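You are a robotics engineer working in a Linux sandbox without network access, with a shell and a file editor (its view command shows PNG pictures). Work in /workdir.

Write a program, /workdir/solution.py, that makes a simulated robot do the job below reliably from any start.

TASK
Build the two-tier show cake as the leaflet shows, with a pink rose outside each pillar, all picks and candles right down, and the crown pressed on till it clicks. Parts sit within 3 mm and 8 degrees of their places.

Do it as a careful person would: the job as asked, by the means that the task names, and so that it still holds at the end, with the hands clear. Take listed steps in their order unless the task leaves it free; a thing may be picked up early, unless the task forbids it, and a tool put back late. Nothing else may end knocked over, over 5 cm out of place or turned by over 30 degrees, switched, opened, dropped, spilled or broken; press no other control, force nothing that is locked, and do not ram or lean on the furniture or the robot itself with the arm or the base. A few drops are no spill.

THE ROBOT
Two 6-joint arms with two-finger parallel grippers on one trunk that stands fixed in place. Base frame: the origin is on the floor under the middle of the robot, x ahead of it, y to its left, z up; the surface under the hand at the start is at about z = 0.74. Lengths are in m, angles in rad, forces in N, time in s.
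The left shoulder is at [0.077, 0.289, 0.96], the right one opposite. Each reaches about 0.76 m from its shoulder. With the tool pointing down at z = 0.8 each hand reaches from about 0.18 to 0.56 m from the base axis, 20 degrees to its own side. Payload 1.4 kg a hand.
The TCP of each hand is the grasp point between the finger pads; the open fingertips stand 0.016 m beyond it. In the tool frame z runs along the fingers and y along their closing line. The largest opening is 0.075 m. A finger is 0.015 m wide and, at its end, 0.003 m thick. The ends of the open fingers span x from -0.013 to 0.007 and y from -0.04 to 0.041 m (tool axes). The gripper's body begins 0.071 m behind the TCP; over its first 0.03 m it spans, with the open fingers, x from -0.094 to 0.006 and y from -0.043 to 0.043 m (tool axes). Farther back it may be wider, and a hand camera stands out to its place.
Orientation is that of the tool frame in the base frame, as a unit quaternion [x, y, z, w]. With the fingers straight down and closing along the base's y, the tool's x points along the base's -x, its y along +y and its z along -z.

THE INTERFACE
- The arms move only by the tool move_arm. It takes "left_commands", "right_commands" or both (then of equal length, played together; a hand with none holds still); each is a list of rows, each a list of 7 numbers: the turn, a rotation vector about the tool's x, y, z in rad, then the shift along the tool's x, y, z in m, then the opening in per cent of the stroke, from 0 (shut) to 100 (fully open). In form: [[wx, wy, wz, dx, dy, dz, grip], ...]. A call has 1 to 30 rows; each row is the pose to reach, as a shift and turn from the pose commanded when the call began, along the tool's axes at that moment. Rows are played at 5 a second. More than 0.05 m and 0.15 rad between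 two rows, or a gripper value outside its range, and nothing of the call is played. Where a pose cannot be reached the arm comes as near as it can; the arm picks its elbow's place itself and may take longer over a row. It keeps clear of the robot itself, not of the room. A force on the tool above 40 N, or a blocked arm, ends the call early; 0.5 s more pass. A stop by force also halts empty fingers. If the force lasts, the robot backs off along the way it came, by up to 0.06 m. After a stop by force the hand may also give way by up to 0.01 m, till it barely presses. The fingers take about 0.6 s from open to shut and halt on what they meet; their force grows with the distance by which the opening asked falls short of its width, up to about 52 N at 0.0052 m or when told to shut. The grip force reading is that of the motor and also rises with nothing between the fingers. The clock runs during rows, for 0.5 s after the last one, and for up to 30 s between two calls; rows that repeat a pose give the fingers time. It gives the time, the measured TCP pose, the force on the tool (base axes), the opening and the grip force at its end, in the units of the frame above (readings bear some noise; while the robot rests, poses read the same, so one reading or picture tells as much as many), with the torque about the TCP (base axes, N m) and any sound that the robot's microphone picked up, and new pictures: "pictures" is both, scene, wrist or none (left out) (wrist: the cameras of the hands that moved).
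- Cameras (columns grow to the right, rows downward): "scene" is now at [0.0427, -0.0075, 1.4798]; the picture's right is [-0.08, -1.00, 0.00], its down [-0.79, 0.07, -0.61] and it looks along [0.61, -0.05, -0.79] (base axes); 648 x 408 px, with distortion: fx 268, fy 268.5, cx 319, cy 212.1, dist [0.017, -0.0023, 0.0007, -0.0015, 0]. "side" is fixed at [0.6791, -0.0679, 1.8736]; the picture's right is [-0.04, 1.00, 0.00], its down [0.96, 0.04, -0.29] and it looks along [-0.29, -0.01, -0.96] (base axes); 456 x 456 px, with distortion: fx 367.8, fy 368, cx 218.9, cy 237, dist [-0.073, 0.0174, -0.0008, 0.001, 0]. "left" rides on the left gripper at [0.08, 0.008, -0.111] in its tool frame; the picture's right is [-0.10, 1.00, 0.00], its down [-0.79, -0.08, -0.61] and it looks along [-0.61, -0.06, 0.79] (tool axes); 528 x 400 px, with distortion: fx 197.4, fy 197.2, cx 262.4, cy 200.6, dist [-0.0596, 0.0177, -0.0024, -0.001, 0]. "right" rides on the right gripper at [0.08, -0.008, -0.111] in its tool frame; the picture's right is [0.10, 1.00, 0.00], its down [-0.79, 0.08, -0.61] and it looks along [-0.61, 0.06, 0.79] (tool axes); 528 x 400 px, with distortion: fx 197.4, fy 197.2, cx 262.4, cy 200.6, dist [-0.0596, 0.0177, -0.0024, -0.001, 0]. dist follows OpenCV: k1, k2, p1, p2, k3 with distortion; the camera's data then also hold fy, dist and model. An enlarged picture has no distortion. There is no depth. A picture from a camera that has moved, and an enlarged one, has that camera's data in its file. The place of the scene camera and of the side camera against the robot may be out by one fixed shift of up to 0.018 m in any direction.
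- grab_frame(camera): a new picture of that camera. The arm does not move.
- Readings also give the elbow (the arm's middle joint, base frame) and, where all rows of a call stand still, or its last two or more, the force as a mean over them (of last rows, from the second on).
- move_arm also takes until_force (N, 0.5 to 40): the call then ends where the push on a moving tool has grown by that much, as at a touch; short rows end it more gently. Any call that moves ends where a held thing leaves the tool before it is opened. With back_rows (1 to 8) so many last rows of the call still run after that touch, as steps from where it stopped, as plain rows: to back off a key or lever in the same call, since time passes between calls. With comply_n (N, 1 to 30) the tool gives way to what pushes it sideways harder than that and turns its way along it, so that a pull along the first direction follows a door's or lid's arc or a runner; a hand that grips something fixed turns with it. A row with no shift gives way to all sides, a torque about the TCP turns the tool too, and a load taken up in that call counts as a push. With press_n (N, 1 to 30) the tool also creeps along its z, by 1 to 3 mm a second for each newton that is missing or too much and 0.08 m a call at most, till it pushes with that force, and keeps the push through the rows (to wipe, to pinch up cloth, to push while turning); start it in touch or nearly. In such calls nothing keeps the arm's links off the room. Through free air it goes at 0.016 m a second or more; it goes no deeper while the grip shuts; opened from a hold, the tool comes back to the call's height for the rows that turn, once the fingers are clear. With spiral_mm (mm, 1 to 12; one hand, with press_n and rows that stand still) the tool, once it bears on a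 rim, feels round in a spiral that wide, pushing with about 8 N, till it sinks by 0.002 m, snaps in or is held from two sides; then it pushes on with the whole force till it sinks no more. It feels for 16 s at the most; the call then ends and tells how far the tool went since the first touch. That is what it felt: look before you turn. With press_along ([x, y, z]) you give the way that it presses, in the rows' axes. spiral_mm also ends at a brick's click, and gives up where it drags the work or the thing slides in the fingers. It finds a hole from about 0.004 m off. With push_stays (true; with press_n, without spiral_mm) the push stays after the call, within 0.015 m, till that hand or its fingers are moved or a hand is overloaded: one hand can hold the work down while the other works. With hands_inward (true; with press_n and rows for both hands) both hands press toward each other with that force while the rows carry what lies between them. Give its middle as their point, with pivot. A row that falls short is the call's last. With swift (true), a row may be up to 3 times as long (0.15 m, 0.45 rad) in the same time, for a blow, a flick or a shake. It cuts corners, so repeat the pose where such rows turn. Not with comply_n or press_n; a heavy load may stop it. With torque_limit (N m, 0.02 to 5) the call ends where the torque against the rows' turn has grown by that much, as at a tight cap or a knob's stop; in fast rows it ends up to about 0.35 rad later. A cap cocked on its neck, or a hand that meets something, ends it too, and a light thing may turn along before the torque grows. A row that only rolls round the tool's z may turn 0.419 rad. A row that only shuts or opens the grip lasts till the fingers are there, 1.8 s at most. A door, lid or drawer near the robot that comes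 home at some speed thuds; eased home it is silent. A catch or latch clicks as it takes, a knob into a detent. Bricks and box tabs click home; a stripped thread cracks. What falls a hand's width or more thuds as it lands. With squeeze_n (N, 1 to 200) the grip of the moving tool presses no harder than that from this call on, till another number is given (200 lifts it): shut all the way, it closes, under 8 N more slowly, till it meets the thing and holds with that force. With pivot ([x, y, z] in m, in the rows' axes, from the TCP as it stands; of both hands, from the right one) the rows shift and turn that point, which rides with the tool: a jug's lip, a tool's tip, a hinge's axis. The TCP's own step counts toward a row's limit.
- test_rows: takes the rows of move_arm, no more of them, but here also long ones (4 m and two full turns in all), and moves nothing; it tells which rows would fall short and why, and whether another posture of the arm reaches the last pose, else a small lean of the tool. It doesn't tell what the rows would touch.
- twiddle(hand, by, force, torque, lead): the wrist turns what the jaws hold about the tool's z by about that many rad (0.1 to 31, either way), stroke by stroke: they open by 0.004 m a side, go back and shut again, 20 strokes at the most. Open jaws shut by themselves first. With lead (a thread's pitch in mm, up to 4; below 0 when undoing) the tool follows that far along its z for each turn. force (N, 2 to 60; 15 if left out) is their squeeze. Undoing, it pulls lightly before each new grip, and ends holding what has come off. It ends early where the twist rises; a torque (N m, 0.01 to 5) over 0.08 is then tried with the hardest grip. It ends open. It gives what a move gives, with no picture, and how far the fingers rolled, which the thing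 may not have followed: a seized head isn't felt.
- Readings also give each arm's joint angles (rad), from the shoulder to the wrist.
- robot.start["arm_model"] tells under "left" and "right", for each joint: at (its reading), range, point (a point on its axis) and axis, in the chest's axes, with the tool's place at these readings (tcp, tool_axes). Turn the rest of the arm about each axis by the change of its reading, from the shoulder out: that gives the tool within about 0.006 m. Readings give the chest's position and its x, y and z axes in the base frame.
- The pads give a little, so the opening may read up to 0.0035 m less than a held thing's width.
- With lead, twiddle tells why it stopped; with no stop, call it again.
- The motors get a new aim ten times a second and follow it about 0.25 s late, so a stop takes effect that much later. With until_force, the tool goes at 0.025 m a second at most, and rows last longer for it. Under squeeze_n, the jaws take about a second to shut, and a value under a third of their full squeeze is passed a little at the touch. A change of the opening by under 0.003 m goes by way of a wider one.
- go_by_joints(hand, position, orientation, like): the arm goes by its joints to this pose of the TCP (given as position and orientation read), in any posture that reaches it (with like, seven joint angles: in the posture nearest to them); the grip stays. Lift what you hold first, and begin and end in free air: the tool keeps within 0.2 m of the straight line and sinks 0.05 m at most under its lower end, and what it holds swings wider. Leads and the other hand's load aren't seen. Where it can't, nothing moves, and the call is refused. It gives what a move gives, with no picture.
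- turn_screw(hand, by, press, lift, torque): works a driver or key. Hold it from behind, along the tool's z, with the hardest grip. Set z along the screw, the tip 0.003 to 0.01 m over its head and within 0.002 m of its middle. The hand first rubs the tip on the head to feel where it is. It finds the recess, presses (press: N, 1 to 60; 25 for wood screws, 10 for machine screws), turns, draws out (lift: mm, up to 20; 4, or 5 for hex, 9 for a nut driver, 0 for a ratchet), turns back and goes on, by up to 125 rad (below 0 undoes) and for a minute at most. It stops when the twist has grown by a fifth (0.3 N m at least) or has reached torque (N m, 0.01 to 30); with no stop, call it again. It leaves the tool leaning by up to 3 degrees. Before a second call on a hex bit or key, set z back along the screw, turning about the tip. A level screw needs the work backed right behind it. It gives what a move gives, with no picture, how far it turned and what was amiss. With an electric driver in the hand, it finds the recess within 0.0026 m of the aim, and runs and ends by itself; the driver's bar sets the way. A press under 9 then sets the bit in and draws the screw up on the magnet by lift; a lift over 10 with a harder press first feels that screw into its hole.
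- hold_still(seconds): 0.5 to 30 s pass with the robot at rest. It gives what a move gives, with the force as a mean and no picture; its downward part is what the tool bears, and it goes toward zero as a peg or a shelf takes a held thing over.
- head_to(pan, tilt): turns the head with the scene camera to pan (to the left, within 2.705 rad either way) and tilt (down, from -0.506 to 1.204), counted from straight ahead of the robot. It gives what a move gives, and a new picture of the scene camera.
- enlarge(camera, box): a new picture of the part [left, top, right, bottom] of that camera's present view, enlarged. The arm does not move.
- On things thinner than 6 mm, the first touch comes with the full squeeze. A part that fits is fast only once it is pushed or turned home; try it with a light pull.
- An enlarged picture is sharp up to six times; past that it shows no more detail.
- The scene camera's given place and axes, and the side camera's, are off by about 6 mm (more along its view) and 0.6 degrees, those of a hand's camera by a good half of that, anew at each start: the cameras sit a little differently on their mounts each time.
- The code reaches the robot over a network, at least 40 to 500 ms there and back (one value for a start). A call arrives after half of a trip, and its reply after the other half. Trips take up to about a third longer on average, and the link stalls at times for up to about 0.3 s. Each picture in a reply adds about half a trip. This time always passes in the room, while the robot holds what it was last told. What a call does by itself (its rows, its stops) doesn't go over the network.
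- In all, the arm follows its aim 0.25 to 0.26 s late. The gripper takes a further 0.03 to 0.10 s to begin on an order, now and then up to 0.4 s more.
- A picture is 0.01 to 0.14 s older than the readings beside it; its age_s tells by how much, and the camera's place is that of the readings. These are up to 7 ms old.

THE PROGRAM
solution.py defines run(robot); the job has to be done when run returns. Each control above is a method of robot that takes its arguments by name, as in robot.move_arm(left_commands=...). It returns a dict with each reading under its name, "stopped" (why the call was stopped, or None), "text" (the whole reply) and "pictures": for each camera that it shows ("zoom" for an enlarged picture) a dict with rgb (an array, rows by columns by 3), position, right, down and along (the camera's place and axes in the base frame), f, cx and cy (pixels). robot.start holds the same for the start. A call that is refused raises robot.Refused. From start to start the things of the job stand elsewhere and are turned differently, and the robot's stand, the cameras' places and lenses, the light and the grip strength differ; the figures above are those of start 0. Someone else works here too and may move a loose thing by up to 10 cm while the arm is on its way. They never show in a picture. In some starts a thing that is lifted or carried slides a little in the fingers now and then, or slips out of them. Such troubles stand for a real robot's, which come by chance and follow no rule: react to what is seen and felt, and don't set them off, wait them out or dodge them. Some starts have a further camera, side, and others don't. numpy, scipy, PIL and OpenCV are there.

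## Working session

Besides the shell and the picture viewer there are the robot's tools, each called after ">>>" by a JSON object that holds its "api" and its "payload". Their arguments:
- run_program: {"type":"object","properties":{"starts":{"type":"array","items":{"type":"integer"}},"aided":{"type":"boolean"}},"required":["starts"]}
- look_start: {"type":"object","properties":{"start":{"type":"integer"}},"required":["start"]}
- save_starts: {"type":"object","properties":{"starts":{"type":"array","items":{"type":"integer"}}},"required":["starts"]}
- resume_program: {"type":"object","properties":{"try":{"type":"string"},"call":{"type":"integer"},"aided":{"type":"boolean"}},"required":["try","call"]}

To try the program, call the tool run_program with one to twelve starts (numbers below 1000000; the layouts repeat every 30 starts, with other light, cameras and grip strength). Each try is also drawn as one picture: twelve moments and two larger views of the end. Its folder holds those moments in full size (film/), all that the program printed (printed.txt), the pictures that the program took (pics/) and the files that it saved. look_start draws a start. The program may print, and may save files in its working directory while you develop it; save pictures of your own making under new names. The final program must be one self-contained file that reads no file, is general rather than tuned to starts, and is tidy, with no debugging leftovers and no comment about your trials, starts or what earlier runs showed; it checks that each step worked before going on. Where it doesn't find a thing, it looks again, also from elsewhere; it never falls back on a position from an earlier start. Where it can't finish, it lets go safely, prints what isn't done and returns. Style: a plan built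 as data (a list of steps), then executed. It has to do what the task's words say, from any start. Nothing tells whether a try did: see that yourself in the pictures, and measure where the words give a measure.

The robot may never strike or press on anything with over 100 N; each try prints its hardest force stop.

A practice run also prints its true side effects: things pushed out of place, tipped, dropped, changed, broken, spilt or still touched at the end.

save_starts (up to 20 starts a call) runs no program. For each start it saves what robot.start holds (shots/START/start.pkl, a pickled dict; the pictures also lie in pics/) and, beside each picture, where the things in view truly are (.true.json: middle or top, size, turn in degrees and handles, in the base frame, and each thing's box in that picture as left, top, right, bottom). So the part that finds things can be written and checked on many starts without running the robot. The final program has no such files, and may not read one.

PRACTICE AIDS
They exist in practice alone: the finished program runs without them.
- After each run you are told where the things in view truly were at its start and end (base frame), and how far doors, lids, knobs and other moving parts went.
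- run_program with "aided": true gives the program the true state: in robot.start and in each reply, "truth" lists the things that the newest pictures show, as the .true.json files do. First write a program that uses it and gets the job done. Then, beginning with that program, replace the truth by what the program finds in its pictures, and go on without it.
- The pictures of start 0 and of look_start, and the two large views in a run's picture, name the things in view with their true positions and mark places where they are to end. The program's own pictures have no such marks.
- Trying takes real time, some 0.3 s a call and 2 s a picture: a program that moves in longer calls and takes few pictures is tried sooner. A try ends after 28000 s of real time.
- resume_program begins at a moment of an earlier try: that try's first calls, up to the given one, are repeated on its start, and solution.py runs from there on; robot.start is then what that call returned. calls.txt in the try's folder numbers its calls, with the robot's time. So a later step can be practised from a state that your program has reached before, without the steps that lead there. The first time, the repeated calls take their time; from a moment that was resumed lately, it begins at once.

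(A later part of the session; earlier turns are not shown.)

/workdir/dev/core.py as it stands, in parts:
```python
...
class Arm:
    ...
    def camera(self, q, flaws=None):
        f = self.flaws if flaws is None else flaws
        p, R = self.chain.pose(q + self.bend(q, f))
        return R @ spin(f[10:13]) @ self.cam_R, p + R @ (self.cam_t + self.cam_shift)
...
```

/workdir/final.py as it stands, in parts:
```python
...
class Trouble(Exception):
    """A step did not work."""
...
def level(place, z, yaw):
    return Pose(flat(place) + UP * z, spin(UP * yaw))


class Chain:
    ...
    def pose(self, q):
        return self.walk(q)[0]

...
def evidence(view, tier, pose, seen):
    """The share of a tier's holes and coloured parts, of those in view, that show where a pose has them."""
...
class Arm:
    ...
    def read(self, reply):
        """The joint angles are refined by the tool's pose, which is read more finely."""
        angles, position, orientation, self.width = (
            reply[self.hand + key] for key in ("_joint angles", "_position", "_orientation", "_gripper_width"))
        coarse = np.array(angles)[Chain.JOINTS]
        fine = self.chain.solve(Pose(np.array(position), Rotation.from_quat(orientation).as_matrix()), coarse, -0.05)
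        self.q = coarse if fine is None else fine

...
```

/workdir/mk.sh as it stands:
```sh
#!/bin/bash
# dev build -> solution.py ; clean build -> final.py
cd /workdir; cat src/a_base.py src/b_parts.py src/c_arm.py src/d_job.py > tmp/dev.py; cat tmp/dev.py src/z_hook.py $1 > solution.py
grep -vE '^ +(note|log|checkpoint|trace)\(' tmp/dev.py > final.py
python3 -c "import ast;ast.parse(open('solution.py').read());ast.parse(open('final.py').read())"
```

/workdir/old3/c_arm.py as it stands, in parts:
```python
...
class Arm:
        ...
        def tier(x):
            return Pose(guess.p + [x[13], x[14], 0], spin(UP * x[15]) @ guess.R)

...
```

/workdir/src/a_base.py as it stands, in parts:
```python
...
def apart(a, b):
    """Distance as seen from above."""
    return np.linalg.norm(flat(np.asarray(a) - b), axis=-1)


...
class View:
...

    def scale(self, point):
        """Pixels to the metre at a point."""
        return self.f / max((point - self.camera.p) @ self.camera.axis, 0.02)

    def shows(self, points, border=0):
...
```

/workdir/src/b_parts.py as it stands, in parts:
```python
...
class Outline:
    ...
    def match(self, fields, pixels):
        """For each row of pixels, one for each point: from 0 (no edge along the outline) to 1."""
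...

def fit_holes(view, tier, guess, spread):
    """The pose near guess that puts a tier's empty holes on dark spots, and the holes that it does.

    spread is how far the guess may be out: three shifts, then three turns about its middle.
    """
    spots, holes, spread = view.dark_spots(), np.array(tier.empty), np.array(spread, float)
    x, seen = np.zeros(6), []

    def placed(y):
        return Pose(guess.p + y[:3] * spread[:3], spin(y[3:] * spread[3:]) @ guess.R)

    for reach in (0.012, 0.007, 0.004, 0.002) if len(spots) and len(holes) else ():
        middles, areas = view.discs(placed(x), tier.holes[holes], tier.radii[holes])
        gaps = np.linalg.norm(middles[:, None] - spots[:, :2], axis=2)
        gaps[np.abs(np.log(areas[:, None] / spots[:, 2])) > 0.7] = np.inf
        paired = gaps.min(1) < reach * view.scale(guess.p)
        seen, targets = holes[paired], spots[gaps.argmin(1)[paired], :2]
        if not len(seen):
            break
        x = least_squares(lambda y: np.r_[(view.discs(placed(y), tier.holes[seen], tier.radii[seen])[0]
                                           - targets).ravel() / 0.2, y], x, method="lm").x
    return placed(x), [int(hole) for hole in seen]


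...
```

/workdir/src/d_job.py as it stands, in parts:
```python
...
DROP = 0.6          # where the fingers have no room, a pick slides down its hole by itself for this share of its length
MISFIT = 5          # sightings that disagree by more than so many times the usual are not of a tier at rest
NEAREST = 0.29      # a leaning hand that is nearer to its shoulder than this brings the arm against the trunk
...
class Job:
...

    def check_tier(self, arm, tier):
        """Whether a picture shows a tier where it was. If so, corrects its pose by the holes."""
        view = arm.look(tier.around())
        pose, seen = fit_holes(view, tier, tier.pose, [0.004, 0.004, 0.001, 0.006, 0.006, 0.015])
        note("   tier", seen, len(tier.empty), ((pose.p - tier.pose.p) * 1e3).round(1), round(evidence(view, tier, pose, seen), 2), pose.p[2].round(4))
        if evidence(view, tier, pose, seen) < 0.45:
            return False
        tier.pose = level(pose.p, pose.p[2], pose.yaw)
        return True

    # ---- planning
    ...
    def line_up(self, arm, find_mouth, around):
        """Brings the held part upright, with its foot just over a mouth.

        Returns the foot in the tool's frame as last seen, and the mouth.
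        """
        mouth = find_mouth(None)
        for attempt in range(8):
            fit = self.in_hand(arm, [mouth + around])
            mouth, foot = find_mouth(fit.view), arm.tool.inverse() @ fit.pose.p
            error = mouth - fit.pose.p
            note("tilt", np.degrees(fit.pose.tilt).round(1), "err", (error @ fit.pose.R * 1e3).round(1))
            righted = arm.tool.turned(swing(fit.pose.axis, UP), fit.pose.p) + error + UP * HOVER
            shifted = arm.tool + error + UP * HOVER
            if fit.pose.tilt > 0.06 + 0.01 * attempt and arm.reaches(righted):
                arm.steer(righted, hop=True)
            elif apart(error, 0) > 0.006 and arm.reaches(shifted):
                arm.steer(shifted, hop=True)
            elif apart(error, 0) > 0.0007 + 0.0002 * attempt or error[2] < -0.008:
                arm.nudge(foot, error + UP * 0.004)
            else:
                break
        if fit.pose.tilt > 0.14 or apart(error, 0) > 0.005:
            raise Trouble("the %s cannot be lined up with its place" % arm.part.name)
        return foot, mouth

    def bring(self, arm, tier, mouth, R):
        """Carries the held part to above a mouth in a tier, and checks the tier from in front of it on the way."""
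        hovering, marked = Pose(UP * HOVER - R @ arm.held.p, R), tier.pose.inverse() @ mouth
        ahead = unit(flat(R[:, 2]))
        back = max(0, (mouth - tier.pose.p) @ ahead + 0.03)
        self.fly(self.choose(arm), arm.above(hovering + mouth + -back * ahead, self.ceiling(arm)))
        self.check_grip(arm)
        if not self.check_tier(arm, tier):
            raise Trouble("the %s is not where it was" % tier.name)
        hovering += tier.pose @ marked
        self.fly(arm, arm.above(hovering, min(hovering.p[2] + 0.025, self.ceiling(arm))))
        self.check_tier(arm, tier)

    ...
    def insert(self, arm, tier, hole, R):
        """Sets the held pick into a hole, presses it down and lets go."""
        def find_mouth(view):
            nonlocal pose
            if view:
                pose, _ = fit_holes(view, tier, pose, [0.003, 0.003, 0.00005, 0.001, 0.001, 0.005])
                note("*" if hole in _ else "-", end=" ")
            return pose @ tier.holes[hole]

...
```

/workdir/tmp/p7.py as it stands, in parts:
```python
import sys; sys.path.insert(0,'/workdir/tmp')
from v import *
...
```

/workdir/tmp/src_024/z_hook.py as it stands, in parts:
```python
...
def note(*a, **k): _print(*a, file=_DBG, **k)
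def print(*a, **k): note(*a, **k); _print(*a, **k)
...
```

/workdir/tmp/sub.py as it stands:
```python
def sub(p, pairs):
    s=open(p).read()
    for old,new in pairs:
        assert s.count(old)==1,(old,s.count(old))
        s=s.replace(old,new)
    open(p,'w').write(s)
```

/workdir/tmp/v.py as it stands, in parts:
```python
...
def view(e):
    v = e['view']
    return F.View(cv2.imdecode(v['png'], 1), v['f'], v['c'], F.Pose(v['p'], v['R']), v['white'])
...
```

```bash
cd /workdir; python3 - <<'E'
import glob,re,numpy as np
a=[];b=[];first=[]
for p in glob.glob('runs/029_*/dbg.txt')+glob.glob('runs/033_*/dbg.txt')+glob.glob('runs/035_*/dbg.txt'):
    prev=False
    for l in open(p):
        m=re.match(r'   tier \[(.*?)\] \d+ \[(.*?)\] ([\d.]+)',l)
        if m:
            v=np.array(m[2].split(),float); (b if prev else a).append((np.hypot(*v[:2]),len(m[1].split(',')) if m[1] else 0,float(m[3])))
        prev=bool(m)
for x in (a,b):
    x=np.array(x); print(len(x),np.percentile(x[:,0],[50,90,99,100]).round(1),np.percentile(x[:,1],[0,1,10,50]),np.percentile(x[:,2],[0,1,10,50]))
E
python3 - <<'E'
import sys; sys.path.insert(0,'/workdir/tmp')
from sub import sub
sub('/workdir/src/a_base.py',[
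('''        """Pixels to the metre at a point."""
        return self.f / max((point - self.camera.p) @ self.camera.axis, 0.02)
''','''        """Pixels to the metre at some points."""
        return self.f / np.maximum((points - self.camera.p) @ self.camera.axis, 0.02)
'''),
('def scale(self, point):','def scale(self, points):'),
])
sub('/workdir/src/b_parts.py',[
('''def fit_holes(view, tier, guess, spread):
''','''def fit_holes(view, tier, guess, spread, farthest=0.012):
'''),
('''    spread is how far the guess may be out: three shifts, then three turns about its middle.
''','''    spread is how far the guess may be out: three shifts, then three turns about its middle.
    A spot counts if it seems to lie within farthest of a hole.
'''),
('''    for reach in (0.012, 0.007, 0.004, 0.002) if len(spots) and len(holes) else ():
''','''    for reach in (farthest, 0.007, 0.004, 0.002) if len(spots) and len(holes) else ():
'''),
('''        paired = gaps.min(1) < reach * view.scale(guess.p)
''','''        paired = gaps.min(1) < reach * view.scale(guess @ tier.holes[holes])
'''),
])
sub('/workdir/src/d_job.py',[
('''MISFIT = 5 ''','''NEAR = 0.007        # a dark spot that seems this near to a hole lies on the tier, even in a slanting view
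MISFIT = 5 '''),
('''    def check_tier(self, arm, tier):
''','''    def check_tier(self, arm, tier, farthest=0.012):
'''),
('''[0.004, 0.004, 0.001, 0.006, 0.006, 0.015])
''','''[0.004, 0.004, 0.001, 0.006, 0.006, 0.015], farthest)
'''),
('''        self.check_tier(arm, tier)

''','''        self.check_tier(arm, tier, NEAR)

'''),
('''                pose, _ = fit_holes(view, tier, pose, [0.003, 0.003, 0.00005, 0.001, 0.001, 0.005])
                note("*" if hole in _ else "-", end=" ")
''','''                pose, _ = fit_holes(view, tier, pose, [0.003, 0.003, 0.00005, 0.001, 0.001, 0.005], NEAR)
                note("*" if hole in _ else "-", "M%.1f" % (1e3 * apart(pose @ tier.holes[hole], tier.pose @ tier.holes[hole])), end=" ")
'''),
])
E
./mk.sh
```

```text
490 [1.3 4.2 6.2 6.9] [0. 0. 1. 4.] [0.4  0.67 0.78 0.89]
476 [0.6 1.6 2.2 2.4] [0. 0. 1. 3.] [0.25  0.5   0.685 0.83 ]
```

```bash
cd /workdir; python3 - <<'E'
import glob,re,numpy as np,collections
c=collections.Counter()
for p in sorted(glob.glob('runs/029_*/dbg.txt')+glob.glob('runs/033_*/dbg.txt')+glob.glob('runs/035_*/dbg.txt')):
    t=open(p).read()
    for m in re.finditer(r'^(pillar|pink rose|yellow rose|candle) (\d+) t.*?(?=^   depth)',t,re.S|re.M):
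        s=m[0]; tiers=re.findall(r'^   tier \[(.*?)\] \d+ \[.*?\] ([\d.]+)',s,re.M)
        two=m[2] in tiers[-1][0].replace(' ','').split(','); star='*' in s
        c[two,star]+=1
        if not two and not star: print(p,m[1],m[2],tiers)
print(c)
E
```

```text
Counter({(True, True): 431, (True, False): 19, (False, True): 1})
```

```bash
cd /workdir; python3 - <<'E'
import sys; sys.path.insert(0,'/workdir/tmp')
from sub import sub
sub('/workdir/src/d_job.py',[
('''    def check_tier(self, arm, tier, farthest=0.012):
        """Whether a picture shows a tier where it was. If so, corrects its pose by the holes."""
''','''    def check_tier(self, arm, tier, farthest=0.012, least=0.45):
        """Makes sure in a picture that a tier is where it was, and corrects its pose by the holes."""
'''),
('''        if evidence(view, tier, pose, seen) < 0.45:
            return False
        tier.pose = level(pose.p, pose.p[2], pose.yaw)
        return True
''','''        if evidence(view, tier, pose, seen) < least:
            raise Trouble("the %s is not where it was" % tier.name)
        tier.pose = level(pose.p, pose.p[2], pose.yaw)
'''),
('''        if not self.check_tier(arm, tier):
            raise Trouble("the %s is not where it was" % tier.name)
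''','''        self.check_tier(arm, tier)
'''),
('''        self.check_tier(arm, tier, NEAR)
''','''        self.check_tier(arm, tier, farthest=NEAR, least=0.2)
'''),
('''        if not self.check_tier(arm, tier):
            raise Trouble("the candles are not to be seen")
''','''        self.check_tier(arm, tier)
'''),
('''            elif apart(error, 0) > 0.0007 + 0.0002 * attempt or error[2] < -0.008:
''','''            elif apart(error, 0) < 0.015 and (apart(error, 0) > 0.0007 + 0.0002 * attempt or error[2] < -0.008):
'''),
])
E
./mk.sh
```

```text
(no output)
```

>>> {"api": "run_program", "payload": {"starts": [84,85,86,87,88,89,90,91,92,93,94,95]}}

```text
start 84: the program ran to its end; ended at 1005 s after 742 calls; force stops 0; side effects: none; picture: runs/036_start84/film.png
truly, at the start (base frame, m): lower cake tier middle [0.473, 0.011, 0.773], turned -84.0 degrees; pink sugar rose middle [0.356, 0.313, 0.774], turned -88.0 degrees; yellow sugar rose middle [0.359, 0.255, 0.774], turned -88.0 degrees; yellow sugar rose middle [0.361, 0.197, 0.774], turned -88.0 degrees; pink sugar rose middle [0.414, 0.316, 0.774], turned -88.0 degrees; yellow sugar rose middle [0.417, 0.258, 0.774], turned -88.0 degrees; yellow sugar rose middle [0.419, 0.2, 0.774], turned -88.0 degrees; pink sugar rose middle [0.472, 0.318, 0.774], turned -88.0 degrees; yellow sugar rose middle [0.475, 0.26, 0.774], turned -88.0 degrees; yellow sugar rose middle [0.477, 0.202, 0.774], turned -88.0 degrees; cake pillar middle [0.53, 0.321, 0.785], turned -88.0 degrees; cake pillar middle [0.532, 0.263, 0.785], turned -88.0 degrees; cake pillar middle [0.535, 0.205, 0.785], turned -88.0 degrees; upper cake tier middle [0.522, -0.35, 0.804], turned -112.0 degrees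; blue cake candle middle [0.4, -0.228, 0.778], turned -112.0 degrees; blue cake candle middle [0.383, -0.269, 0.778], turned -112.0 degrees
truly, at the end (base frame, m): lower cake tier middle [0.473, 0.011, 0.773], turned -84.0 degrees; pink sugar rose middle [0.424, 0.08, 0.804], turned -122.0 degrees; yellow sugar rose middle [0.391, 0.032, 0.804], turned -117.0 degrees; yellow sugar rose middle [0.48, 0.095, 0.804], turned -95.0 degrees; pink sugar rose middle [0.438, -0.066, 0.804], turned -133.0 degrees; yellow sugar rose middle [0.396, -0.026, 0.804], turned -105.0 degrees; yellow sugar rose middle [0.533, 0.072, 0.804], turned -89.0 degrees; pink sugar rose middle [0.558, 0.019, 0.804], turned -81.0 degrees; yellow sugar rose middle [0.496, -0.071, 0.804], turned -132.0 degrees; yellow sugar rose middle [0.544, -0.037, 0.804], turned -150.0 degrees; cake pillar middle [0.449, 0.045, 0.815], turned -104.0 degrees; cake pillar middle [0.456, -0.027, 0.815], turned -103.0 degrees; cake pillar middle [0.516, 0.015, 0.815], turned -99.0 degrees; upper cake tier middle [0.474, 0.012, 0.9], turned -84.0 degrees; blue cake candle middle [0.438, 0.029, 0.91], turned -80.0 degrees; blue cake candle middle [0.478, -0.028, 0.91], turned -84.0 degrees
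The cake is built.
cpu 112 calls 742 t 1005.2

start 85: the program ran to its end; ended at 1008 s after 737 calls; force stops 0; side effects: none; picture: runs/036_start85/film.png
truly, at the start (base frame, m): lower cake tier middle [0.518, 0.001, 0.773], turned -92.0 degrees; pink sugar rose middle [0.367, 0.317, 0.774], turned -86.0 degrees; yellow sugar rose middle [0.371, 0.259, 0.774], turned -86.0 degrees; yellow sugar rose middle [0.375, 0.201, 0.774], turned -86.0 degrees; pink sugar rose middle [0.425, 0.321, 0.774], turned -86.0 degrees; yellow sugar rose middle [0.429, 0.263, 0.774], turned -86.0 degrees; yellow sugar rose middle [0.433, 0.205, 0.774], turned -86.0 degrees; pink sugar rose middle [0.483, 0.325, 0.774], turned -86.0 degrees; yellow sugar rose middle [0.487, 0.267, 0.774], turned -86.0 degrees; yellow sugar rose middle [0.491, 0.209, 0.774], turned -86.0 degrees; cake pillar middle [0.541, 0.329, 0.785], turned -86.0 degrees; cake pillar middle [0.545, 0.271, 0.785], turned -86.0 degrees; cake pillar middle [0.549, 0.213, 0.785], turned -86.0 degrees; upper cake tier middle [0.534, -0.303, 0.804], turned -88.0 degrees; blue cake candle middle [0.373, -0.242, 0.778], turned -88.0 degrees; blue cake candle middle [0.375, -0.286, 0.778], turned -88.0 degrees
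truly, at the end (base frame, m): lower cake tier middle [0.518, 0.001, 0.773], turned -92.0 degrees; pink sugar rose middle [0.479, 0.076, 0.804], turned -117.0 degrees; yellow sugar rose middle [0.581, -0.056, 0.804], turned -113.0 degrees; yellow sugar rose middle [0.53, -0.083, 0.804], turned -99.0 degrees; pink sugar rose middle [0.473, -0.071, 0.804], turned -62.0 degrees; yellow sugar rose middle [0.44, 0.033, 0.804], turned -115.0 degrees; yellow sugar rose middle [0.437, -0.025, 0.804], turned -113.0 degrees; pink sugar rose middle [0.603, -0.002, 0.804], turned -98.0 degrees; yellow sugar rose middle [0.536, 0.084, 0.804], turned -86.0 degrees; yellow sugar rose middle [0.585, 0.053, 0.804], turned -89.0 degrees; cake pillar middle [0.498, 0.039, 0.815], turned -102.0 degrees; cake pillar middle [0.496, -0.034, 0.815], turned -103.0 degrees; cake pillar middle [0.56, 0.0, 0.815], turned -84.0 degrees; upper cake tier middle [0.519, 0.002, 0.9], turned -92.0 degrees; blue cake candle middle [0.554, 0.021, 0.91], turned -75.0 degrees; blue cake candle middle [0.484, -0.016, 0.91], turned -56.0 degrees
The cake is built.
cpu 118 calls 737 t 1008.2

start 86: the program ran to its end; ended at 987 s after 705 calls; force stops 0; side effects: none; picture: runs/036_start86/film.png
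truly, at the start (base frame, m): lower cake tier middle [0.461, -0.008, 0.773], turned -96.0 degrees; pink sugar rose middle [0.368, 0.312, 0.774], turned -91.0 degrees; yellow sugar rose middle [0.367, 0.254, 0.774], turned -91.0 degrees; yellow sugar rose middle [0.366, 0.196, 0.774], turned -91.0 degrees; pink sugar rose middle [0.426, 0.311, 0.774], turned -91.0 degrees; yellow sugar rose middle [0.425, 0.253, 0.774], turned -91.0 degrees; yellow sugar rose middle [0.424, 0.195, 0.774], turned -91.0 degrees; pink sugar rose middle [0.484, 0.311, 0.774], turned -91.0 degrees; yellow sugar rose middle [0.483, 0.253, 0.774], turned -91.0 degrees; yellow sugar rose middle [0.482, 0.195, 0.774], turned -91.0 degrees; cake pillar middle [0.542, 0.31, 0.785], turned -91.0 degrees; cake pillar middle [0.541, 0.252, 0.785], turned -91.0 degrees; cake pillar middle [0.54, 0.194, 0.785], turned -91.0 degrees; upper cake tier middle [0.534, -0.341, 0.804], turned -108.0 degrees; blue cake candle middle [0.404, -0.229, 0.778], turned -108.0 degrees; blue cake candle middle [0.39, -0.271, 0.778], turned -108.0 degrees
truly, at the end (base frame, m): lower cake tier middle [0.461, -0.008, 0.773], turned -96.0 degrees; pink sugar rose middle [0.427, 0.07, 0.804], turned -125.0 degrees; yellow sugar rose middle [0.385, 0.029, 0.804], turned -122.0 degrees; yellow sugar rose middle [0.379, -0.029, 0.804], turned -118.0 degrees; pink sugar rose middle [0.411, -0.076, 0.804], turned -70.0 degrees; yellow sugar rose middle [0.485, 0.073, 0.804], turned -91.0 degrees; yellow sugar rose middle [0.532, 0.04, 0.804], turned -85.0 degrees; pink sugar rose middle [0.545, -0.016, 0.804], turned -110.0 degrees; yellow sugar rose middle [0.467, -0.093, 0.804], turned -147.0 degrees; yellow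 sugar rose middle [0.52, -0.069, 0.804], turned -156.0 degrees; cake pillar middle [0.444, 0.031, 0.815], turned -109.0 degrees; cake pillar middle [0.437, -0.041, 0.815], turned -109.0 degrees; cake pillar middle [0.503, -0.012, 0.815], turned -94.0 degrees; upper cake tier middle [0.462, -0.007, 0.9], turned -96.0 degrees; blue cake candle middle [0.429, 0.017, 0.91], turned -78.0 degrees; blue cake candle middle [0.458, -0.046, 0.91], turned -80.0 degrees
The cake is built.
cpu 106 calls 705 t 986.5

start 87: the program ran to its end; ended at 1172 s after 743 calls; force stops 0; side effects: none; picture: runs/036_start87/film.png
truly, at the start (base frame, m): lower cake tier middle [0.484, -0.004, 0.773], turned -83.0 degrees; pink sugar rose middle [0.371, 0.333, 0.774], turned -98.0 degrees; yellow sugar rose middle [0.363, 0.275, 0.774], turned -98.0 degrees; yellow sugar rose middle [0.355, 0.218, 0.774], turned -98.0 degrees; pink sugar rose middle [0.428, 0.325, 0.774], turned -98.0 degrees; yellow sugar rose middle [0.421, 0.268, 0.774], turned -98.0 degrees; yellow sugar rose middle [0.413, 0.21, 0.774], turned -98.0 degrees; pink sugar rose middle [0.486, 0.317, 0.774], turned -98.0 degrees; yellow sugar rose middle [0.478, 0.26, 0.774], turned -98.0 degrees; yellow sugar rose middle [0.47, 0.202, 0.774], turned -98.0 degrees; cake pillar middle [0.543, 0.31, 0.785], turned -98.0 degrees; cake pillar middle [0.535, 0.252, 0.785], turned -98.0 degrees; cake pillar middle [0.528, 0.195, 0.785], turned -98.0 degrees; upper cake tier middle [0.521, -0.346, 0.804], turned -99.0 degrees; blue cake candle middle [0.374, -0.256, 0.778], turned -99.0 degrees; blue cake candle middle [0.367, -0.299, 0.778], turned -99.0 degrees
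truly, at the end (base frame, m): lower cake tier middle [0.484, -0.004, 0.773], turned -83.0 degrees; pink sugar rose middle [0.434, 0.063, 0.804], turned -136.0 degrees; yellow sugar rose middle [0.402, 0.015, 0.804], turned -133.0 degrees; yellow sugar rose middle [0.49, 0.08, 0.804], turned -109.0 degrees; pink sugar rose middle [0.451, -0.082, 0.804], turned -156.0 degrees; yellow sugar rose middle [0.408, -0.043, 0.804], turned -107.0 degrees; yellow sugar rose middle [0.543, 0.057, 0.804], turned -91.0 degrees; pink sugar rose middle [0.569, 0.005, 0.804], turned -87.0 degrees; yellow sugar rose middle [0.509, -0.086, 0.804], turned -144.0 degrees; yellow sugar rose middle [0.556, -0.052, 0.804], turned -150.0 degrees; cake pillar middle [0.526, 0.001, 0.815], turned -152.0 degrees; cake pillar middle [0.46, 0.03, 0.815], turned -108.0 degrees; cake pillar middle [0.468, -0.043, 0.815], turned -102.0 degrees; upper cake tier middle [0.485, -0.003, 0.9], turned -84.0 degrees; blue cake candle middle [0.449, 0.013, 0.91], turned -67.0 degrees; blue cake candle middle [0.453, -0.027, 0.91], turned -64.0 degrees
The cake is built.
cpu 111 calls 743 t 1171.5

start 88: the program ran to its end; ended at 1261 s after 768 calls; force stops 0; side effects: none; picture: runs/036_start88/film.png
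truly, at the start (base frame, m): lower cake tier middle [0.525, 0.0, 0.773], turned -97.0 degrees; pink sugar rose middle [0.363, 0.328, 0.774], turned -94.0 degrees; yellow sugar rose middle [0.359, 0.27, 0.774], turned -94.0 degrees; yellow sugar rose middle [0.355, 0.213, 0.774], turned -94.0 degrees; pink sugar rose middle [0.421, 0.324, 0.774], turned -94.0 degrees; yellow sugar rose middle [0.417, 0.266, 0.774], turned -94.0 degrees; yellow sugar rose middle [0.413, 0.208, 0.774], turned -94.0 degrees; pink sugar rose middle [0.479, 0.32, 0.774], turned -94.0 degrees; yellow sugar rose middle [0.475, 0.262, 0.774], turned -94.0 degrees; yellow sugar rose middle [0.471, 0.204, 0.774], turned -94.0 degrees; cake pillar middle [0.537, 0.316, 0.785], turned -94.0 degrees; cake pillar middle [0.533, 0.258, 0.785], turned -94.0 degrees; cake pillar middle [0.529, 0.2, 0.785], turned -94.0 degrees; upper cake tier middle [0.523, -0.266, 0.804], turned -87.0 degrees; blue cake candle middle [0.361, -0.208, 0.778], turned -87.0 degrees; blue cake candle middle [0.363, -0.252, 0.778], turned -87.0 degrees
truly, at the end (base frame, m): lower cake tier middle [0.526, 0.0, 0.773], turned -97.0 degrees; pink sugar rose middle [0.493, 0.078, 0.804], turned -128.0 degrees; yellow sugar rose middle [0.531, -0.085, 0.804], turned -129.0 degrees; yellow sugar rose middle [0.584, -0.063, 0.804], turned -111.0 degrees; pink sugar rose middle [0.475, -0.069, 0.804], turned -171.0 degrees; yellow sugar rose middle [0.45, 0.038, 0.804], turned -123.0 degrees; yellow sugar rose middle [0.443, -0.02, 0.804], turned -119.0 degrees; pink sugar rose middle [0.61, -0.01, 0.804], turned -94.0 degrees; yellow sugar rose middle [0.551, 0.081, 0.804], turned -83.0 degrees; yellow sugar rose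 middle [0.597, 0.046, 0.804], turned -158.0 degrees; cake pillar middle [0.568, -0.005, 0.815], turned -157.0 degrees; cake pillar middle [0.509, 0.038, 0.815], turned -100.0 degrees; cake pillar middle [0.501, -0.034, 0.815], turned -101.0 degrees; upper cake tier middle [0.527, 0.0, 0.9], turned -97.0 degrees; blue cake candle middle [0.563, 0.015, 0.91], turned -85.0 degrees; blue cake candle middle [0.522, -0.039, 0.91], turned -67.0 degrees
The cake is built.
cpu 134 calls 768 t 1261.3

start 89: the program ran to its end; ended at 967 s after 679 calls; force stops 0; side effects: none; picture: runs/036_start89/film.png
truly, at the start (base frame, m): lower cake tier middle [0.461, -0.006, 0.773], turned -80.0 degrees; pink sugar rose middle [0.37, 0.323, 0.774], turned -89.0 degrees; yellow sugar rose middle [0.371, 0.265, 0.774], turned -89.0 degrees; yellow sugar rose middle [0.372, 0.207, 0.774], turned -89.0 degrees; pink sugar rose middle [0.428, 0.324, 0.774], turned -89.0 degrees; yellow sugar rose middle [0.429, 0.266, 0.774], turned -89.0 degrees; yellow sugar rose middle [0.43, 0.208, 0.774], turned -89.0 degrees; pink sugar rose middle [0.486, 0.325, 0.774], turned -89.0 degrees; yellow sugar rose middle [0.487, 0.267, 0.774], turned -89.0 degrees; yellow sugar rose middle [0.488, 0.209, 0.774], turned -89.0 degrees; cake pillar middle [0.544, 0.326, 0.785], turned -89.0 degrees; cake pillar middle [0.545, 0.268, 0.785], turned -89.0 degrees; cake pillar middle [0.546, 0.21, 0.785], turned -89.0 degrees; upper cake tier middle [0.548, -0.361, 0.804], turned -107.0 degrees; blue cake candle middle [0.415, -0.252, 0.778], turned -107.0 degrees; blue cake candle middle [0.402, -0.294, 0.778], turned -107.0 degrees
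truly, at the end (base frame, m): lower cake tier middle [0.461, -0.006, 0.773], turned -80.0 degrees; pink sugar rose middle [0.406, 0.058, 0.804], turned -129.0 degrees; yellow sugar rose middle [0.377, 0.008, 0.804], turned -124.0 degrees; yellow sugar rose middle [0.461, 0.079, 0.804], turned -102.0 degrees; pink sugar rose middle [0.433, -0.087, 0.804], turned -126.0 degrees; yellow sugar rose middle [0.388, -0.05, 0.804], turned -110.0 degrees; yellow sugar rose middle [0.515, 0.059, 0.804], turned -95.0 degrees; pink sugar rose middle [0.545, 0.009, 0.804], turned -84.0 degrees; yellow sugar rose middle [0.491, -0.086, 0.804], turned -126.0 degrees; yellow sugar rose middle [0.535, -0.048, 0.804], turned -144.0 degrees; cake pillar middle [0.434, 0.026, 0.815], turned -109.0 degrees; cake pillar middle [0.447, -0.046, 0.815], turned -107.0 degrees; cake pillar middle [0.503, 0.002, 0.815], turned -93.0 degrees; upper cake tier middle [0.462, -0.006, 0.9], turned -79.0 degrees; blue cake candle middle [0.47, -0.045, 0.91], turned -82.0 degrees; blue cake candle middle [0.425, 0.007, 0.91], turned -66.0 degrees
The cake is built.
cpu 107 calls 679 t 966.5

start 90: the program ran to its end; ended at 921 s after 664 calls; force stops 0; side effects: none; picture: runs/036_start90/film.png
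truly, at the start (base frame, m): lower cake tier middle [0.486, -0.009, 0.773], turned -91.0 degrees; pink sugar rose middle [0.358, 0.32, 0.774], turned -82.0 degrees; yellow sugar rose middle [0.367, 0.262, 0.774], turned -82.0 degrees; yellow sugar rose middle [0.375, 0.205, 0.774], turned -82.0 degrees; pink sugar rose middle [0.416, 0.328, 0.774], turned -82.0 degrees; yellow sugar rose middle [0.424, 0.27, 0.774], turned -82.0 degrees; yellow sugar rose middle [0.432, 0.213, 0.774], turned -82.0 degrees; pink sugar rose middle [0.473, 0.336, 0.774], turned -82.0 degrees; yellow sugar rose middle [0.481, 0.279, 0.774], turned -82.0 degrees; yellow sugar rose middle [0.49, 0.221, 0.774], turned -82.0 degrees; cake pillar middle [0.531, 0.344, 0.785], turned -82.0 degrees; cake pillar middle [0.539, 0.287, 0.785], turned -82.0 degrees; cake pillar middle [0.547, 0.229, 0.785], turned -82.0 degrees; upper cake tier middle [0.51, -0.355, 0.804], turned -100.0 degrees; blue cake candle middle [0.364, -0.263, 0.778], turned -100.0 degrees; blue cake candle middle [0.357, -0.307, 0.778], turned -100.0 degrees
truly, at the end (base frame, m): lower cake tier middle [0.487, -0.009, 0.773], turned -91.0 degrees; pink sugar rose middle [0.446, 0.065, 0.804], turned -118.0 degrees; yellow sugar rose middle [0.408, 0.021, 0.804], turned -114.0 degrees; yellow sugar rose middle [0.407, -0.037, 0.804], turned -110.0 degrees; pink sugar rose middle [0.443, -0.082, 0.804], turned -130.0 degrees; yellow sugar rose middle [0.503, 0.075, 0.804], turned -84.0 degrees; yellow sugar rose middle [0.553, 0.045, 0.804], turned -86.0 degrees; pink sugar rose middle [0.571, -0.01, 0.804], turned -97.0 degrees; yellow sugar rose middle [0.501, -0.093, 0.804], turned -91.0 degrees; yellow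 sugar rose middle [0.55, -0.064, 0.804], turned -148.0 degrees; cake pillar middle [0.466, 0.028, 0.815], turned -102.0 degrees; cake pillar middle [0.465, -0.045, 0.815], turned -101.0 degrees; cake pillar middle [0.529, -0.009, 0.815], turned -97.0 degrees; upper cake tier middle [0.488, -0.008, 0.9], turned -91.0 degrees; blue cake candle middle [0.454, 0.013, 0.91], turned -67.0 degrees; blue cake candle middle [0.487, -0.048, 0.91], turned -67.0 degrees
The cake is built.
cpu 103 calls 664 t 921.0

start 91: the program ran to its end; ended at 956 s after 694 calls; force stops 0; side effects: none; picture: runs/036_start91/film.png
truly, at the start (base frame, m): lower cake tier middle [0.482, 0.009, 0.773], turned -85.0 degrees; pink sugar rose middle [0.359, 0.334, 0.774], turned -89.0 degrees; yellow sugar rose middle [0.36, 0.276, 0.774], turned -89.0 degrees; yellow sugar rose middle [0.362, 0.218, 0.774], turned -89.0 degrees; pink sugar rose middle [0.417, 0.336, 0.774], turned -89.0 degrees; yellow sugar rose middle [0.418, 0.278, 0.774], turned -89.0 degrees; yellow sugar rose middle [0.42, 0.22, 0.774], turned -89.0 degrees; pink sugar rose middle [0.475, 0.337, 0.774], turned -89.0 degrees; yellow sugar rose middle [0.476, 0.279, 0.774], turned -89.0 degrees; yellow sugar rose middle [0.478, 0.221, 0.774], turned -89.0 degrees; cake pillar middle [0.533, 0.338, 0.785], turned -89.0 degrees; cake pillar middle [0.534, 0.28, 0.785], turned -89.0 degrees; cake pillar middle [0.536, 0.222, 0.785], turned -89.0 degrees; upper cake tier middle [0.506, -0.264, 0.804], turned -65.0 degrees; blue cake candle middle [0.334, -0.271, 0.778], turned -65.0 degrees; blue cake candle middle [0.352, -0.311, 0.778], turned -65.0 degrees
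truly, at the end (base frame, m): lower cake tier middle [0.483, 0.009, 0.773], turned -85.0 degrees; pink sugar rose middle [0.434, 0.078, 0.804], turned -126.0 degrees; yellow sugar rose middle [0.401, 0.03, 0.804], turned -122.0 degrees; yellow sugar rose middle [0.49, 0.094, 0.804], turned -99.0 degrees; pink sugar rose middle [0.447, -0.068, 0.804], turned -136.0 degrees; yellow sugar rose middle [0.406, -0.028, 0.804], turned -109.0 degrees; yellow sugar rose middle [0.543, 0.07, 0.804], turned -82.0 degrees; pink sugar rose middle [0.567, 0.017, 0.804], turned -93.0 degrees; yellow sugar rose middle [0.505, -0.073, 0.804], turned -134.0 degrees; yellow sugar rose middle [0.553, -0.039, 0.804], turned -154.0 degrees; cake pillar middle [0.459, 0.044, 0.815], turned -96.0 degrees; cake pillar middle [0.466, -0.029, 0.815], turned -105.0 degrees; cake pillar middle [0.525, 0.013, 0.815], turned -92.0 degrees; upper cake tier middle [0.483, 0.01, 0.9], turned -85.0 degrees; blue cake candle middle [0.516, 0.033, 0.91], turned -50.0 degrees; blue cake candle middle [0.451, -0.014, 0.91], turned -25.0 degrees
The cake is built.
cpu 117 calls 694 t 956.1

start 92: the program ran to its end; ended at 1200 s after 742 calls; force stops 0; side effects: none; picture: runs/036_start92/film.png
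truly, at the start (base frame, m): lower cake tier middle [0.497, 0.01, 0.773], turned -96.0 degrees; pink sugar rose middle [0.368, 0.333, 0.774], turned -96.0 degrees; yellow sugar rose middle [0.362, 0.276, 0.774], turned -96.0 degrees; yellow sugar rose middle [0.357, 0.218, 0.774], turned -96.0 degrees; pink sugar rose middle [0.426, 0.328, 0.774], turned -96.0 degrees; yellow sugar rose middle [0.42, 0.27, 0.774], turned -96.0 degrees; yellow sugar rose middle [0.414, 0.212, 0.774], turned -96.0 degrees; pink sugar rose middle [0.483, 0.322, 0.774], turned -96.0 degrees; yellow sugar rose middle [0.478, 0.265, 0.774], turned -96.0 degrees; yellow sugar rose middle [0.472, 0.207, 0.774], turned -96.0 degrees; cake pillar middle [0.541, 0.317, 0.785], turned -96.0 degrees; cake pillar middle [0.535, 0.259, 0.785], turned -96.0 degrees; cake pillar middle [0.53, 0.201, 0.785], turned -96.0 degrees; upper cake tier middle [0.481, -0.342, 0.804], turned -112.0 degrees; blue cake candle middle [0.357, -0.222, 0.778], turned -112.0 degrees; blue cake candle middle [0.341, -0.263, 0.778], turned -112.0 degrees
truly, at the end (base frame, m): lower cake tier middle [0.497, 0.01, 0.773], turned -96.0 degrees; pink sugar rose middle [0.463, 0.088, 0.804], turned -131.0 degrees; yellow sugar rose middle [0.421, 0.047, 0.804], turned -126.0 degrees; yellow sugar rose middle [0.415, -0.011, 0.804], turned -121.0 degrees; pink sugar rose middle [0.447, -0.058, 0.804], turned 147.0 degrees; yellow sugar rose middle [0.521, 0.091, 0.804], turned -85.0 degrees; yellow sugar rose middle [0.568, 0.057, 0.804], turned -87.0 degrees; pink sugar rose middle [0.582, 0.001, 0.804], turned -99.0 degrees; yellow sugar rose middle [0.503, -0.075, 0.804], turned -91.0 degrees; yellow sugar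 rose middle [0.556, -0.052, 0.804], turned -168.0 degrees; cake pillar middle [0.539, 0.005, 0.815], turned -159.0 degrees; cake pillar middle [0.481, 0.048, 0.815], turned -102.0 degrees; cake pillar middle [0.473, -0.024, 0.815], turned -102.0 degrees; upper cake tier middle [0.499, 0.01, 0.9], turned -96.0 degrees; blue cake candle middle [0.535, 0.027, 0.91], turned -110.0 degrees; blue cake candle middle [0.495, -0.029, 0.91], turned -86.0 degrees
Trouble: the crown is not where it was
   @ 695 Trouble [('set_crown', 1584), ('fetch', 1201), ('grasp', 1164)]
The cake is built.
cpu 132 calls 742 t 1199.7

start 93: the program ran to its end; ended at 973 s after 710 calls; force stops 0; side effects: none; picture: runs/036_start93/film.png
truly, at the start (base frame, m): lower cake tier middle [0.486, -0.01, 0.773], turned -85.0 degrees; pink sugar rose middle [0.356, 0.316, 0.774], turned -81.0 degrees; yellow sugar rose middle [0.366, 0.259, 0.774], turned -81.0 degrees; yellow sugar rose middle [0.375, 0.202, 0.774], turned -81.0 degrees; pink sugar rose middle [0.413, 0.326, 0.774], turned -81.0 degrees; yellow sugar rose middle [0.423, 0.269, 0.774], turned -81.0 degrees; yellow sugar rose middle [0.432, 0.211, 0.774], turned -81.0 degrees; pink sugar rose middle [0.47, 0.335, 0.774], turned -81.0 degrees; yellow sugar rose middle [0.48, 0.278, 0.774], turned -81.0 degrees; yellow sugar rose middle [0.489, 0.221, 0.774], turned -81.0 degrees; cake pillar middle [0.528, 0.345, 0.785], turned -81.0 degrees; cake pillar middle [0.537, 0.288, 0.785], turned -81.0 degrees; cake pillar middle [0.547, 0.23, 0.785], turned -81.0 degrees; upper cake tier middle [0.514, -0.287, 0.804], turned -77.0 degrees; blue cake candle middle [0.344, -0.258, 0.778], turned -77.0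 degrees; blue cake candle middle [0.354, -0.301, 0.778], turned -77.0 degrees
truly, at the end (base frame, m): lower cake tier middle [0.486, -0.01, 0.773], turned -85.0 degrees; pink sugar rose middle [0.438, 0.059, 0.804], turned -116.0 degrees; yellow sugar rose middle [0.404, 0.012, 0.804], turned -114.0 degrees; yellow sugar rose middle [0.494, 0.074, 0.804], turned -91.0 degrees; pink sugar rose middle [0.45, -0.087, 0.804], turned -137.0 degrees; yellow sugar rose middle [0.409, -0.046, 0.804], turned -100.0 degrees; yellow sugar rose middle [0.547, 0.049, 0.804], turned -85.0 degrees; pink sugar rose middle [0.57, -0.004, 0.804], turned -86.0 degrees; yellow sugar rose middle [0.508, -0.093, 0.804], turned -118.0 degrees; yellow sugar rose middle [0.556, -0.059, 0.804], turned -157.0 degrees; cake pillar middle [0.463, 0.025, 0.815], turned -101.0 degrees; cake pillar middle [0.468, -0.049, 0.815], turned -99.0 degrees; cake pillar middle [0.528, -0.007, 0.815], turned -98.0 degrees; upper cake tier middle [0.487, -0.01, 0.9], turned -86.0 degrees; blue cake candle middle [0.52, 0.013, 0.91], turned -80.0 degrees; blue cake candle middle [0.454, -0.032, 0.91], turned -42.0 degrees
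The cake is built.
cpu 115 calls 710 t 972.6

start 94: the program ran to its end; ended at 1060 s after 709 calls; force stops 0; side effects: none; picture: runs/036_start94/film.png
truly, at the start (base frame, m): lower cake tier middle [0.48, -0.003, 0.773], turned -97.0 degrees; pink sugar rose middle [0.365, 0.307, 0.774], turned -89.0 degrees; yellow sugar rose middle [0.366, 0.249, 0.774], turned -89.0 degrees; yellow sugar rose middle [0.367, 0.191, 0.774], turned -89.0 degrees; pink sugar rose middle [0.423, 0.307, 0.774], turned -89.0 degrees; yellow sugar rose middle [0.424, 0.249, 0.774], turned -89.0 degrees; yellow sugar rose middle [0.425, 0.191, 0.774], turned -89.0 degrees; pink sugar rose middle [0.481, 0.308, 0.774], turned -89.0 degrees; yellow sugar rose middle [0.482, 0.25, 0.774], turned -89.0 degrees; yellow sugar rose middle [0.483, 0.192, 0.774], turned -89.0 degrees; cake pillar middle [0.539, 0.309, 0.785], turned -89.0 degrees; cake pillar middle [0.54, 0.251, 0.785], turned -89.0 degrees; cake pillar middle [0.541, 0.193, 0.785], turned -89.0 degrees; upper cake tier middle [0.537, -0.37, 0.804], turned -115.0 degrees; blue cake candle middle [0.419, -0.244, 0.778], turned -115.0 degrees; blue cake candle middle [0.401, -0.284, 0.778], turned -115.0 degrees
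truly, at the end (base frame, m): lower cake tier middle [0.48, -0.003, 0.773], turned -97.0 degrees; pink sugar rose middle [0.448, 0.075, 0.804], turned -121.0 degrees; yellow sugar rose middle [0.405, 0.036, 0.804], turned -117.0 degrees; yellow sugar rose middle [0.398, -0.022, 0.804], turned -113.0 degrees; pink sugar rose middle [0.429, -0.071, 0.804], turned -145.0 degrees; yellow sugar rose middle [0.506, 0.078, 0.804], turned -88.0 degrees; yellow sugar rose middle [0.552, 0.043, 0.804], turned -91.0 degrees; pink sugar rose middle [0.564, -0.014, 0.804], turned -104.0 degrees; yellow sugar rose middle [0.484, -0.088, 0.804], turned -135.0 degrees; yellow sugar rose middle [0.538, -0.066, 0.804], turned -162.0 degrees; cake pillar middle [0.464, 0.036, 0.815], turned -105.0 degrees; cake pillar middle [0.455, -0.036, 0.815], turned -104.0 degrees; cake pillar middle [0.522, -0.008, 0.815], turned -92.0 degrees; upper cake tier middle [0.481, -0.002, 0.9], turned -97.0 degrees; blue cake candle middle [0.45, 0.022, 0.91], turned -83.0 degrees; blue cake candle middle [0.477, -0.042, 0.91], turned -86.0 degrees
The cake is built.
cpu 112 calls 709 t 1060.0

start 95: the program ran to its end; ended at 1069 s after 731 calls; force stops 0; side effects: none; picture: runs/036_start95/film.png
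truly, at the start (base frame, m): lower cake tier middle [0.528, -0.015, 0.773], turned -87.0 degrees; pink sugar rose middle [0.371, 0.346, 0.774], turned -93.0 degrees; yellow sugar rose middle [0.368, 0.288, 0.774], turned -93.0 degrees; yellow sugar rose middle [0.365, 0.23, 0.774], turned -93.0 degrees; pink sugar rose middle [0.428, 0.344, 0.774], turned -93.0 degrees; yellow sugar rose middle [0.426, 0.286, 0.774], turned -93.0 degrees; yellow sugar rose middle [0.423, 0.228, 0.774], turned -93.0 degrees; pink sugar rose middle [0.486, 0.341, 0.774], turned -93.0 degrees; yellow sugar rose middle [0.484, 0.283, 0.774], turned -93.0 degrees; yellow sugar rose middle [0.481, 0.225, 0.774], turned -93.0 degrees; cake pillar middle [0.544, 0.339, 0.785], turned -93.0 degrees; cake pillar middle [0.542, 0.281, 0.785], turned -93.0 degrees; cake pillar middle [0.539, 0.223, 0.785], turned -93.0 degrees; upper cake tier middle [0.518, -0.358, 0.804], turned -123.0 degrees; blue cake candle middle [0.421, -0.215, 0.778], turned -123.0 degrees; blue cake candle middle [0.397, -0.252, 0.778], turned -123.0 degrees
truly, at the end (base frame, m): lower cake tier middle [0.529, -0.015, 0.773], turned -87.0 degrees; pink sugar rose middle [0.483, 0.056, 0.804], turned -132.0 degrees; yellow sugar rose middle [0.448, 0.01, 0.804], turned -128.0 degrees; yellow sugar rose middle [0.596, -0.066, 0.804], turned -110.0 degrees; pink sugar rose middle [0.491, -0.091, 0.804], turned -92.0 degrees; yellow sugar rose middle [0.45, -0.049, 0.804], turned -102.0 degrees; yellow sugar rose middle [0.548, -0.097, 0.804], turned -126.0 degrees; pink sugar rose middle [0.613, -0.011, 0.804], turned -87.0 degrees; yellow sugar rose middle [0.539, 0.07, 0.804], turned -87.0 degrees; yellow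 sugar rose middle [0.591, 0.043, 0.804], turned -109.0 degrees; cake pillar middle [0.571, -0.013, 0.815], turned -90.0 degrees; cake pillar middle [0.507, 0.02, 0.815], turned -103.0 degrees; cake pillar middle [0.51, -0.053, 0.815], turned -104.0 degrees; upper cake tier middle [0.53, -0.015, 0.9], turned -87.0 degrees; blue cake candle middle [0.564, 0.007, 0.91], turned -115.0 degrees; blue cake candle middle [0.495, 0.004, 0.91], turned -96.0 degrees
The cake is built.
cpu 121 calls 731 t 1068.7
```

```bash
cd /workdir; grep -c BLOCKED runs/036_*/dbg.txt | sed 's/.*start//' | tr '\n' ' '; echo; grep SLID runs/036_*/dbg.txt | cut -c5-170; grep -oh "M[0-9.]*" runs/036_*/dbg.txt | tr -d M | sort -n | tail -8 | tr '\n' ' '; echo; sed -n '/^crown/,$p' runs/036_start92/dbg.txt | cut -c1-170 | head -40; grep "tier in hand" runs/036_*/dbg.txt | awk -F'[][]' '{split($4,a," "); if (a[3]<-4||a[3]>4) print}' | cut -c5-170 | head
```

```text
84/dbg.txt:4 85/dbg.txt:2 86/dbg.txt:4 87/dbg.txt:5 88/dbg.txt:6 89/dbg.txt:2 90/dbg.txt:1 91/dbg.txt:1 92/dbg.txt:2 93/dbg.txt:1 94/dbg.txt:3 95/dbg.txt:6 
/036_start87/dbg.txt:   held 0.32 moved [ 1.5  0.4 -0.2] [ 0.6 -0.8] SLID 0.52 [ 6.4  0.3 -5.1] [ 0.5 -5.9] * M0.3 tilt 6.3 err [-7.7 -0.5 -5.6]
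2.8 2.9 2.9 3.0 3.0 3.0 3.3 3.4 
crown t 1094.3 691
   plan right 0.5 [36.  0.]
   above 0.16 [ 0.3425 -0.3566  0.7662] [4.7 2.3 0.2]
Trouble: the crown is not where it was
   @ 695 Trouble [('set_crown', 1584), ('fetch', 1201), ('grasp', 1164)]
found upper tier [0.508  0.0127 0.898 ] -2.726064558312259 (np.float64(0.001948413277070159), np.float64(-0.007766125484840014))
== press the crown on 702 1114.1
crown t 1114.1 702
   stock crown [np.float64(0.6)]
stock by head {'candle': 0, 'crown': 1}
   stock crown [np.float64(0.52)]
stock {'candle': 0, 'crown': 1}
   floors [0.57 0.27 0.17]
   plan right 0.5 [36.  0.]
   above 0.65 [ 0.3593 -0.3259  0.7651] [ 2.5  2.1 -0.9]
   at 0.65 [ 1.  -0.1  0.6] z 765.7 err [ -0.7   0.4 -17.7]
   at 0.65 [0.1 0.3 0.1] z 765.7 err [ 2.5  1.5 -0.3]
   at 0.66 [-0.1 -0.   0.1] z 765.8 err [0.8 1.2 0.9]
   at 0.67 [ 0.1 -0.8  0. ] z 765.8 err [-0.9 -0.7  0.5]
   width 0.0272
   put 0.0 0.0 elbow 0.72
   tier [] 0 [0. 0. 0.] 1.0 0.898
   tier [] 0 [0. 0. 0.] 1.0 0.898
   post 0.72 [-3.1  1.9  0.7]
   held 0.51 moved [ 1.3  0.5 -0.1] [-0.2  0.3] post 0.75 [0.3 0.6 0.1] tilt 0.8 err [-1.3  0.8 -8.4]
   held 0.48 moved [ 1.1  0.5 -0.1] [-0.2  0.3] post 0.67 [0.2 0.7 0.1] tilt 1.2 err [ 0.  -0.9 -3.8]
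   depth 6.3 [ 0.3 -0.3]   !! 733 1181.6 None ['heard: snap']
 full 9.2 off [ 0.7 -0.6]
== check the candles and the crown 735 1185.4
   tier [] 0 [0. 0. 0.] 0.83 0.898
   top 0.68 [-3.6 -0.6 -0.2] [ 0.9  0.  -0.1] 0.2
== take the hands away 739 1187.6
The cake is built.
cpu 132 calls 742 t 1199.7
```

```bash
cd /workdir; cp final.py solution.py; awk 'length>120{print FILENAME":"FNR": "$0}' solution.py; grep -nE "note|open\(|pickle|truth" solution.py; md5sum solution.py
```

```text
36127942b37207ff3aa7d13bef627443  solution.py
```

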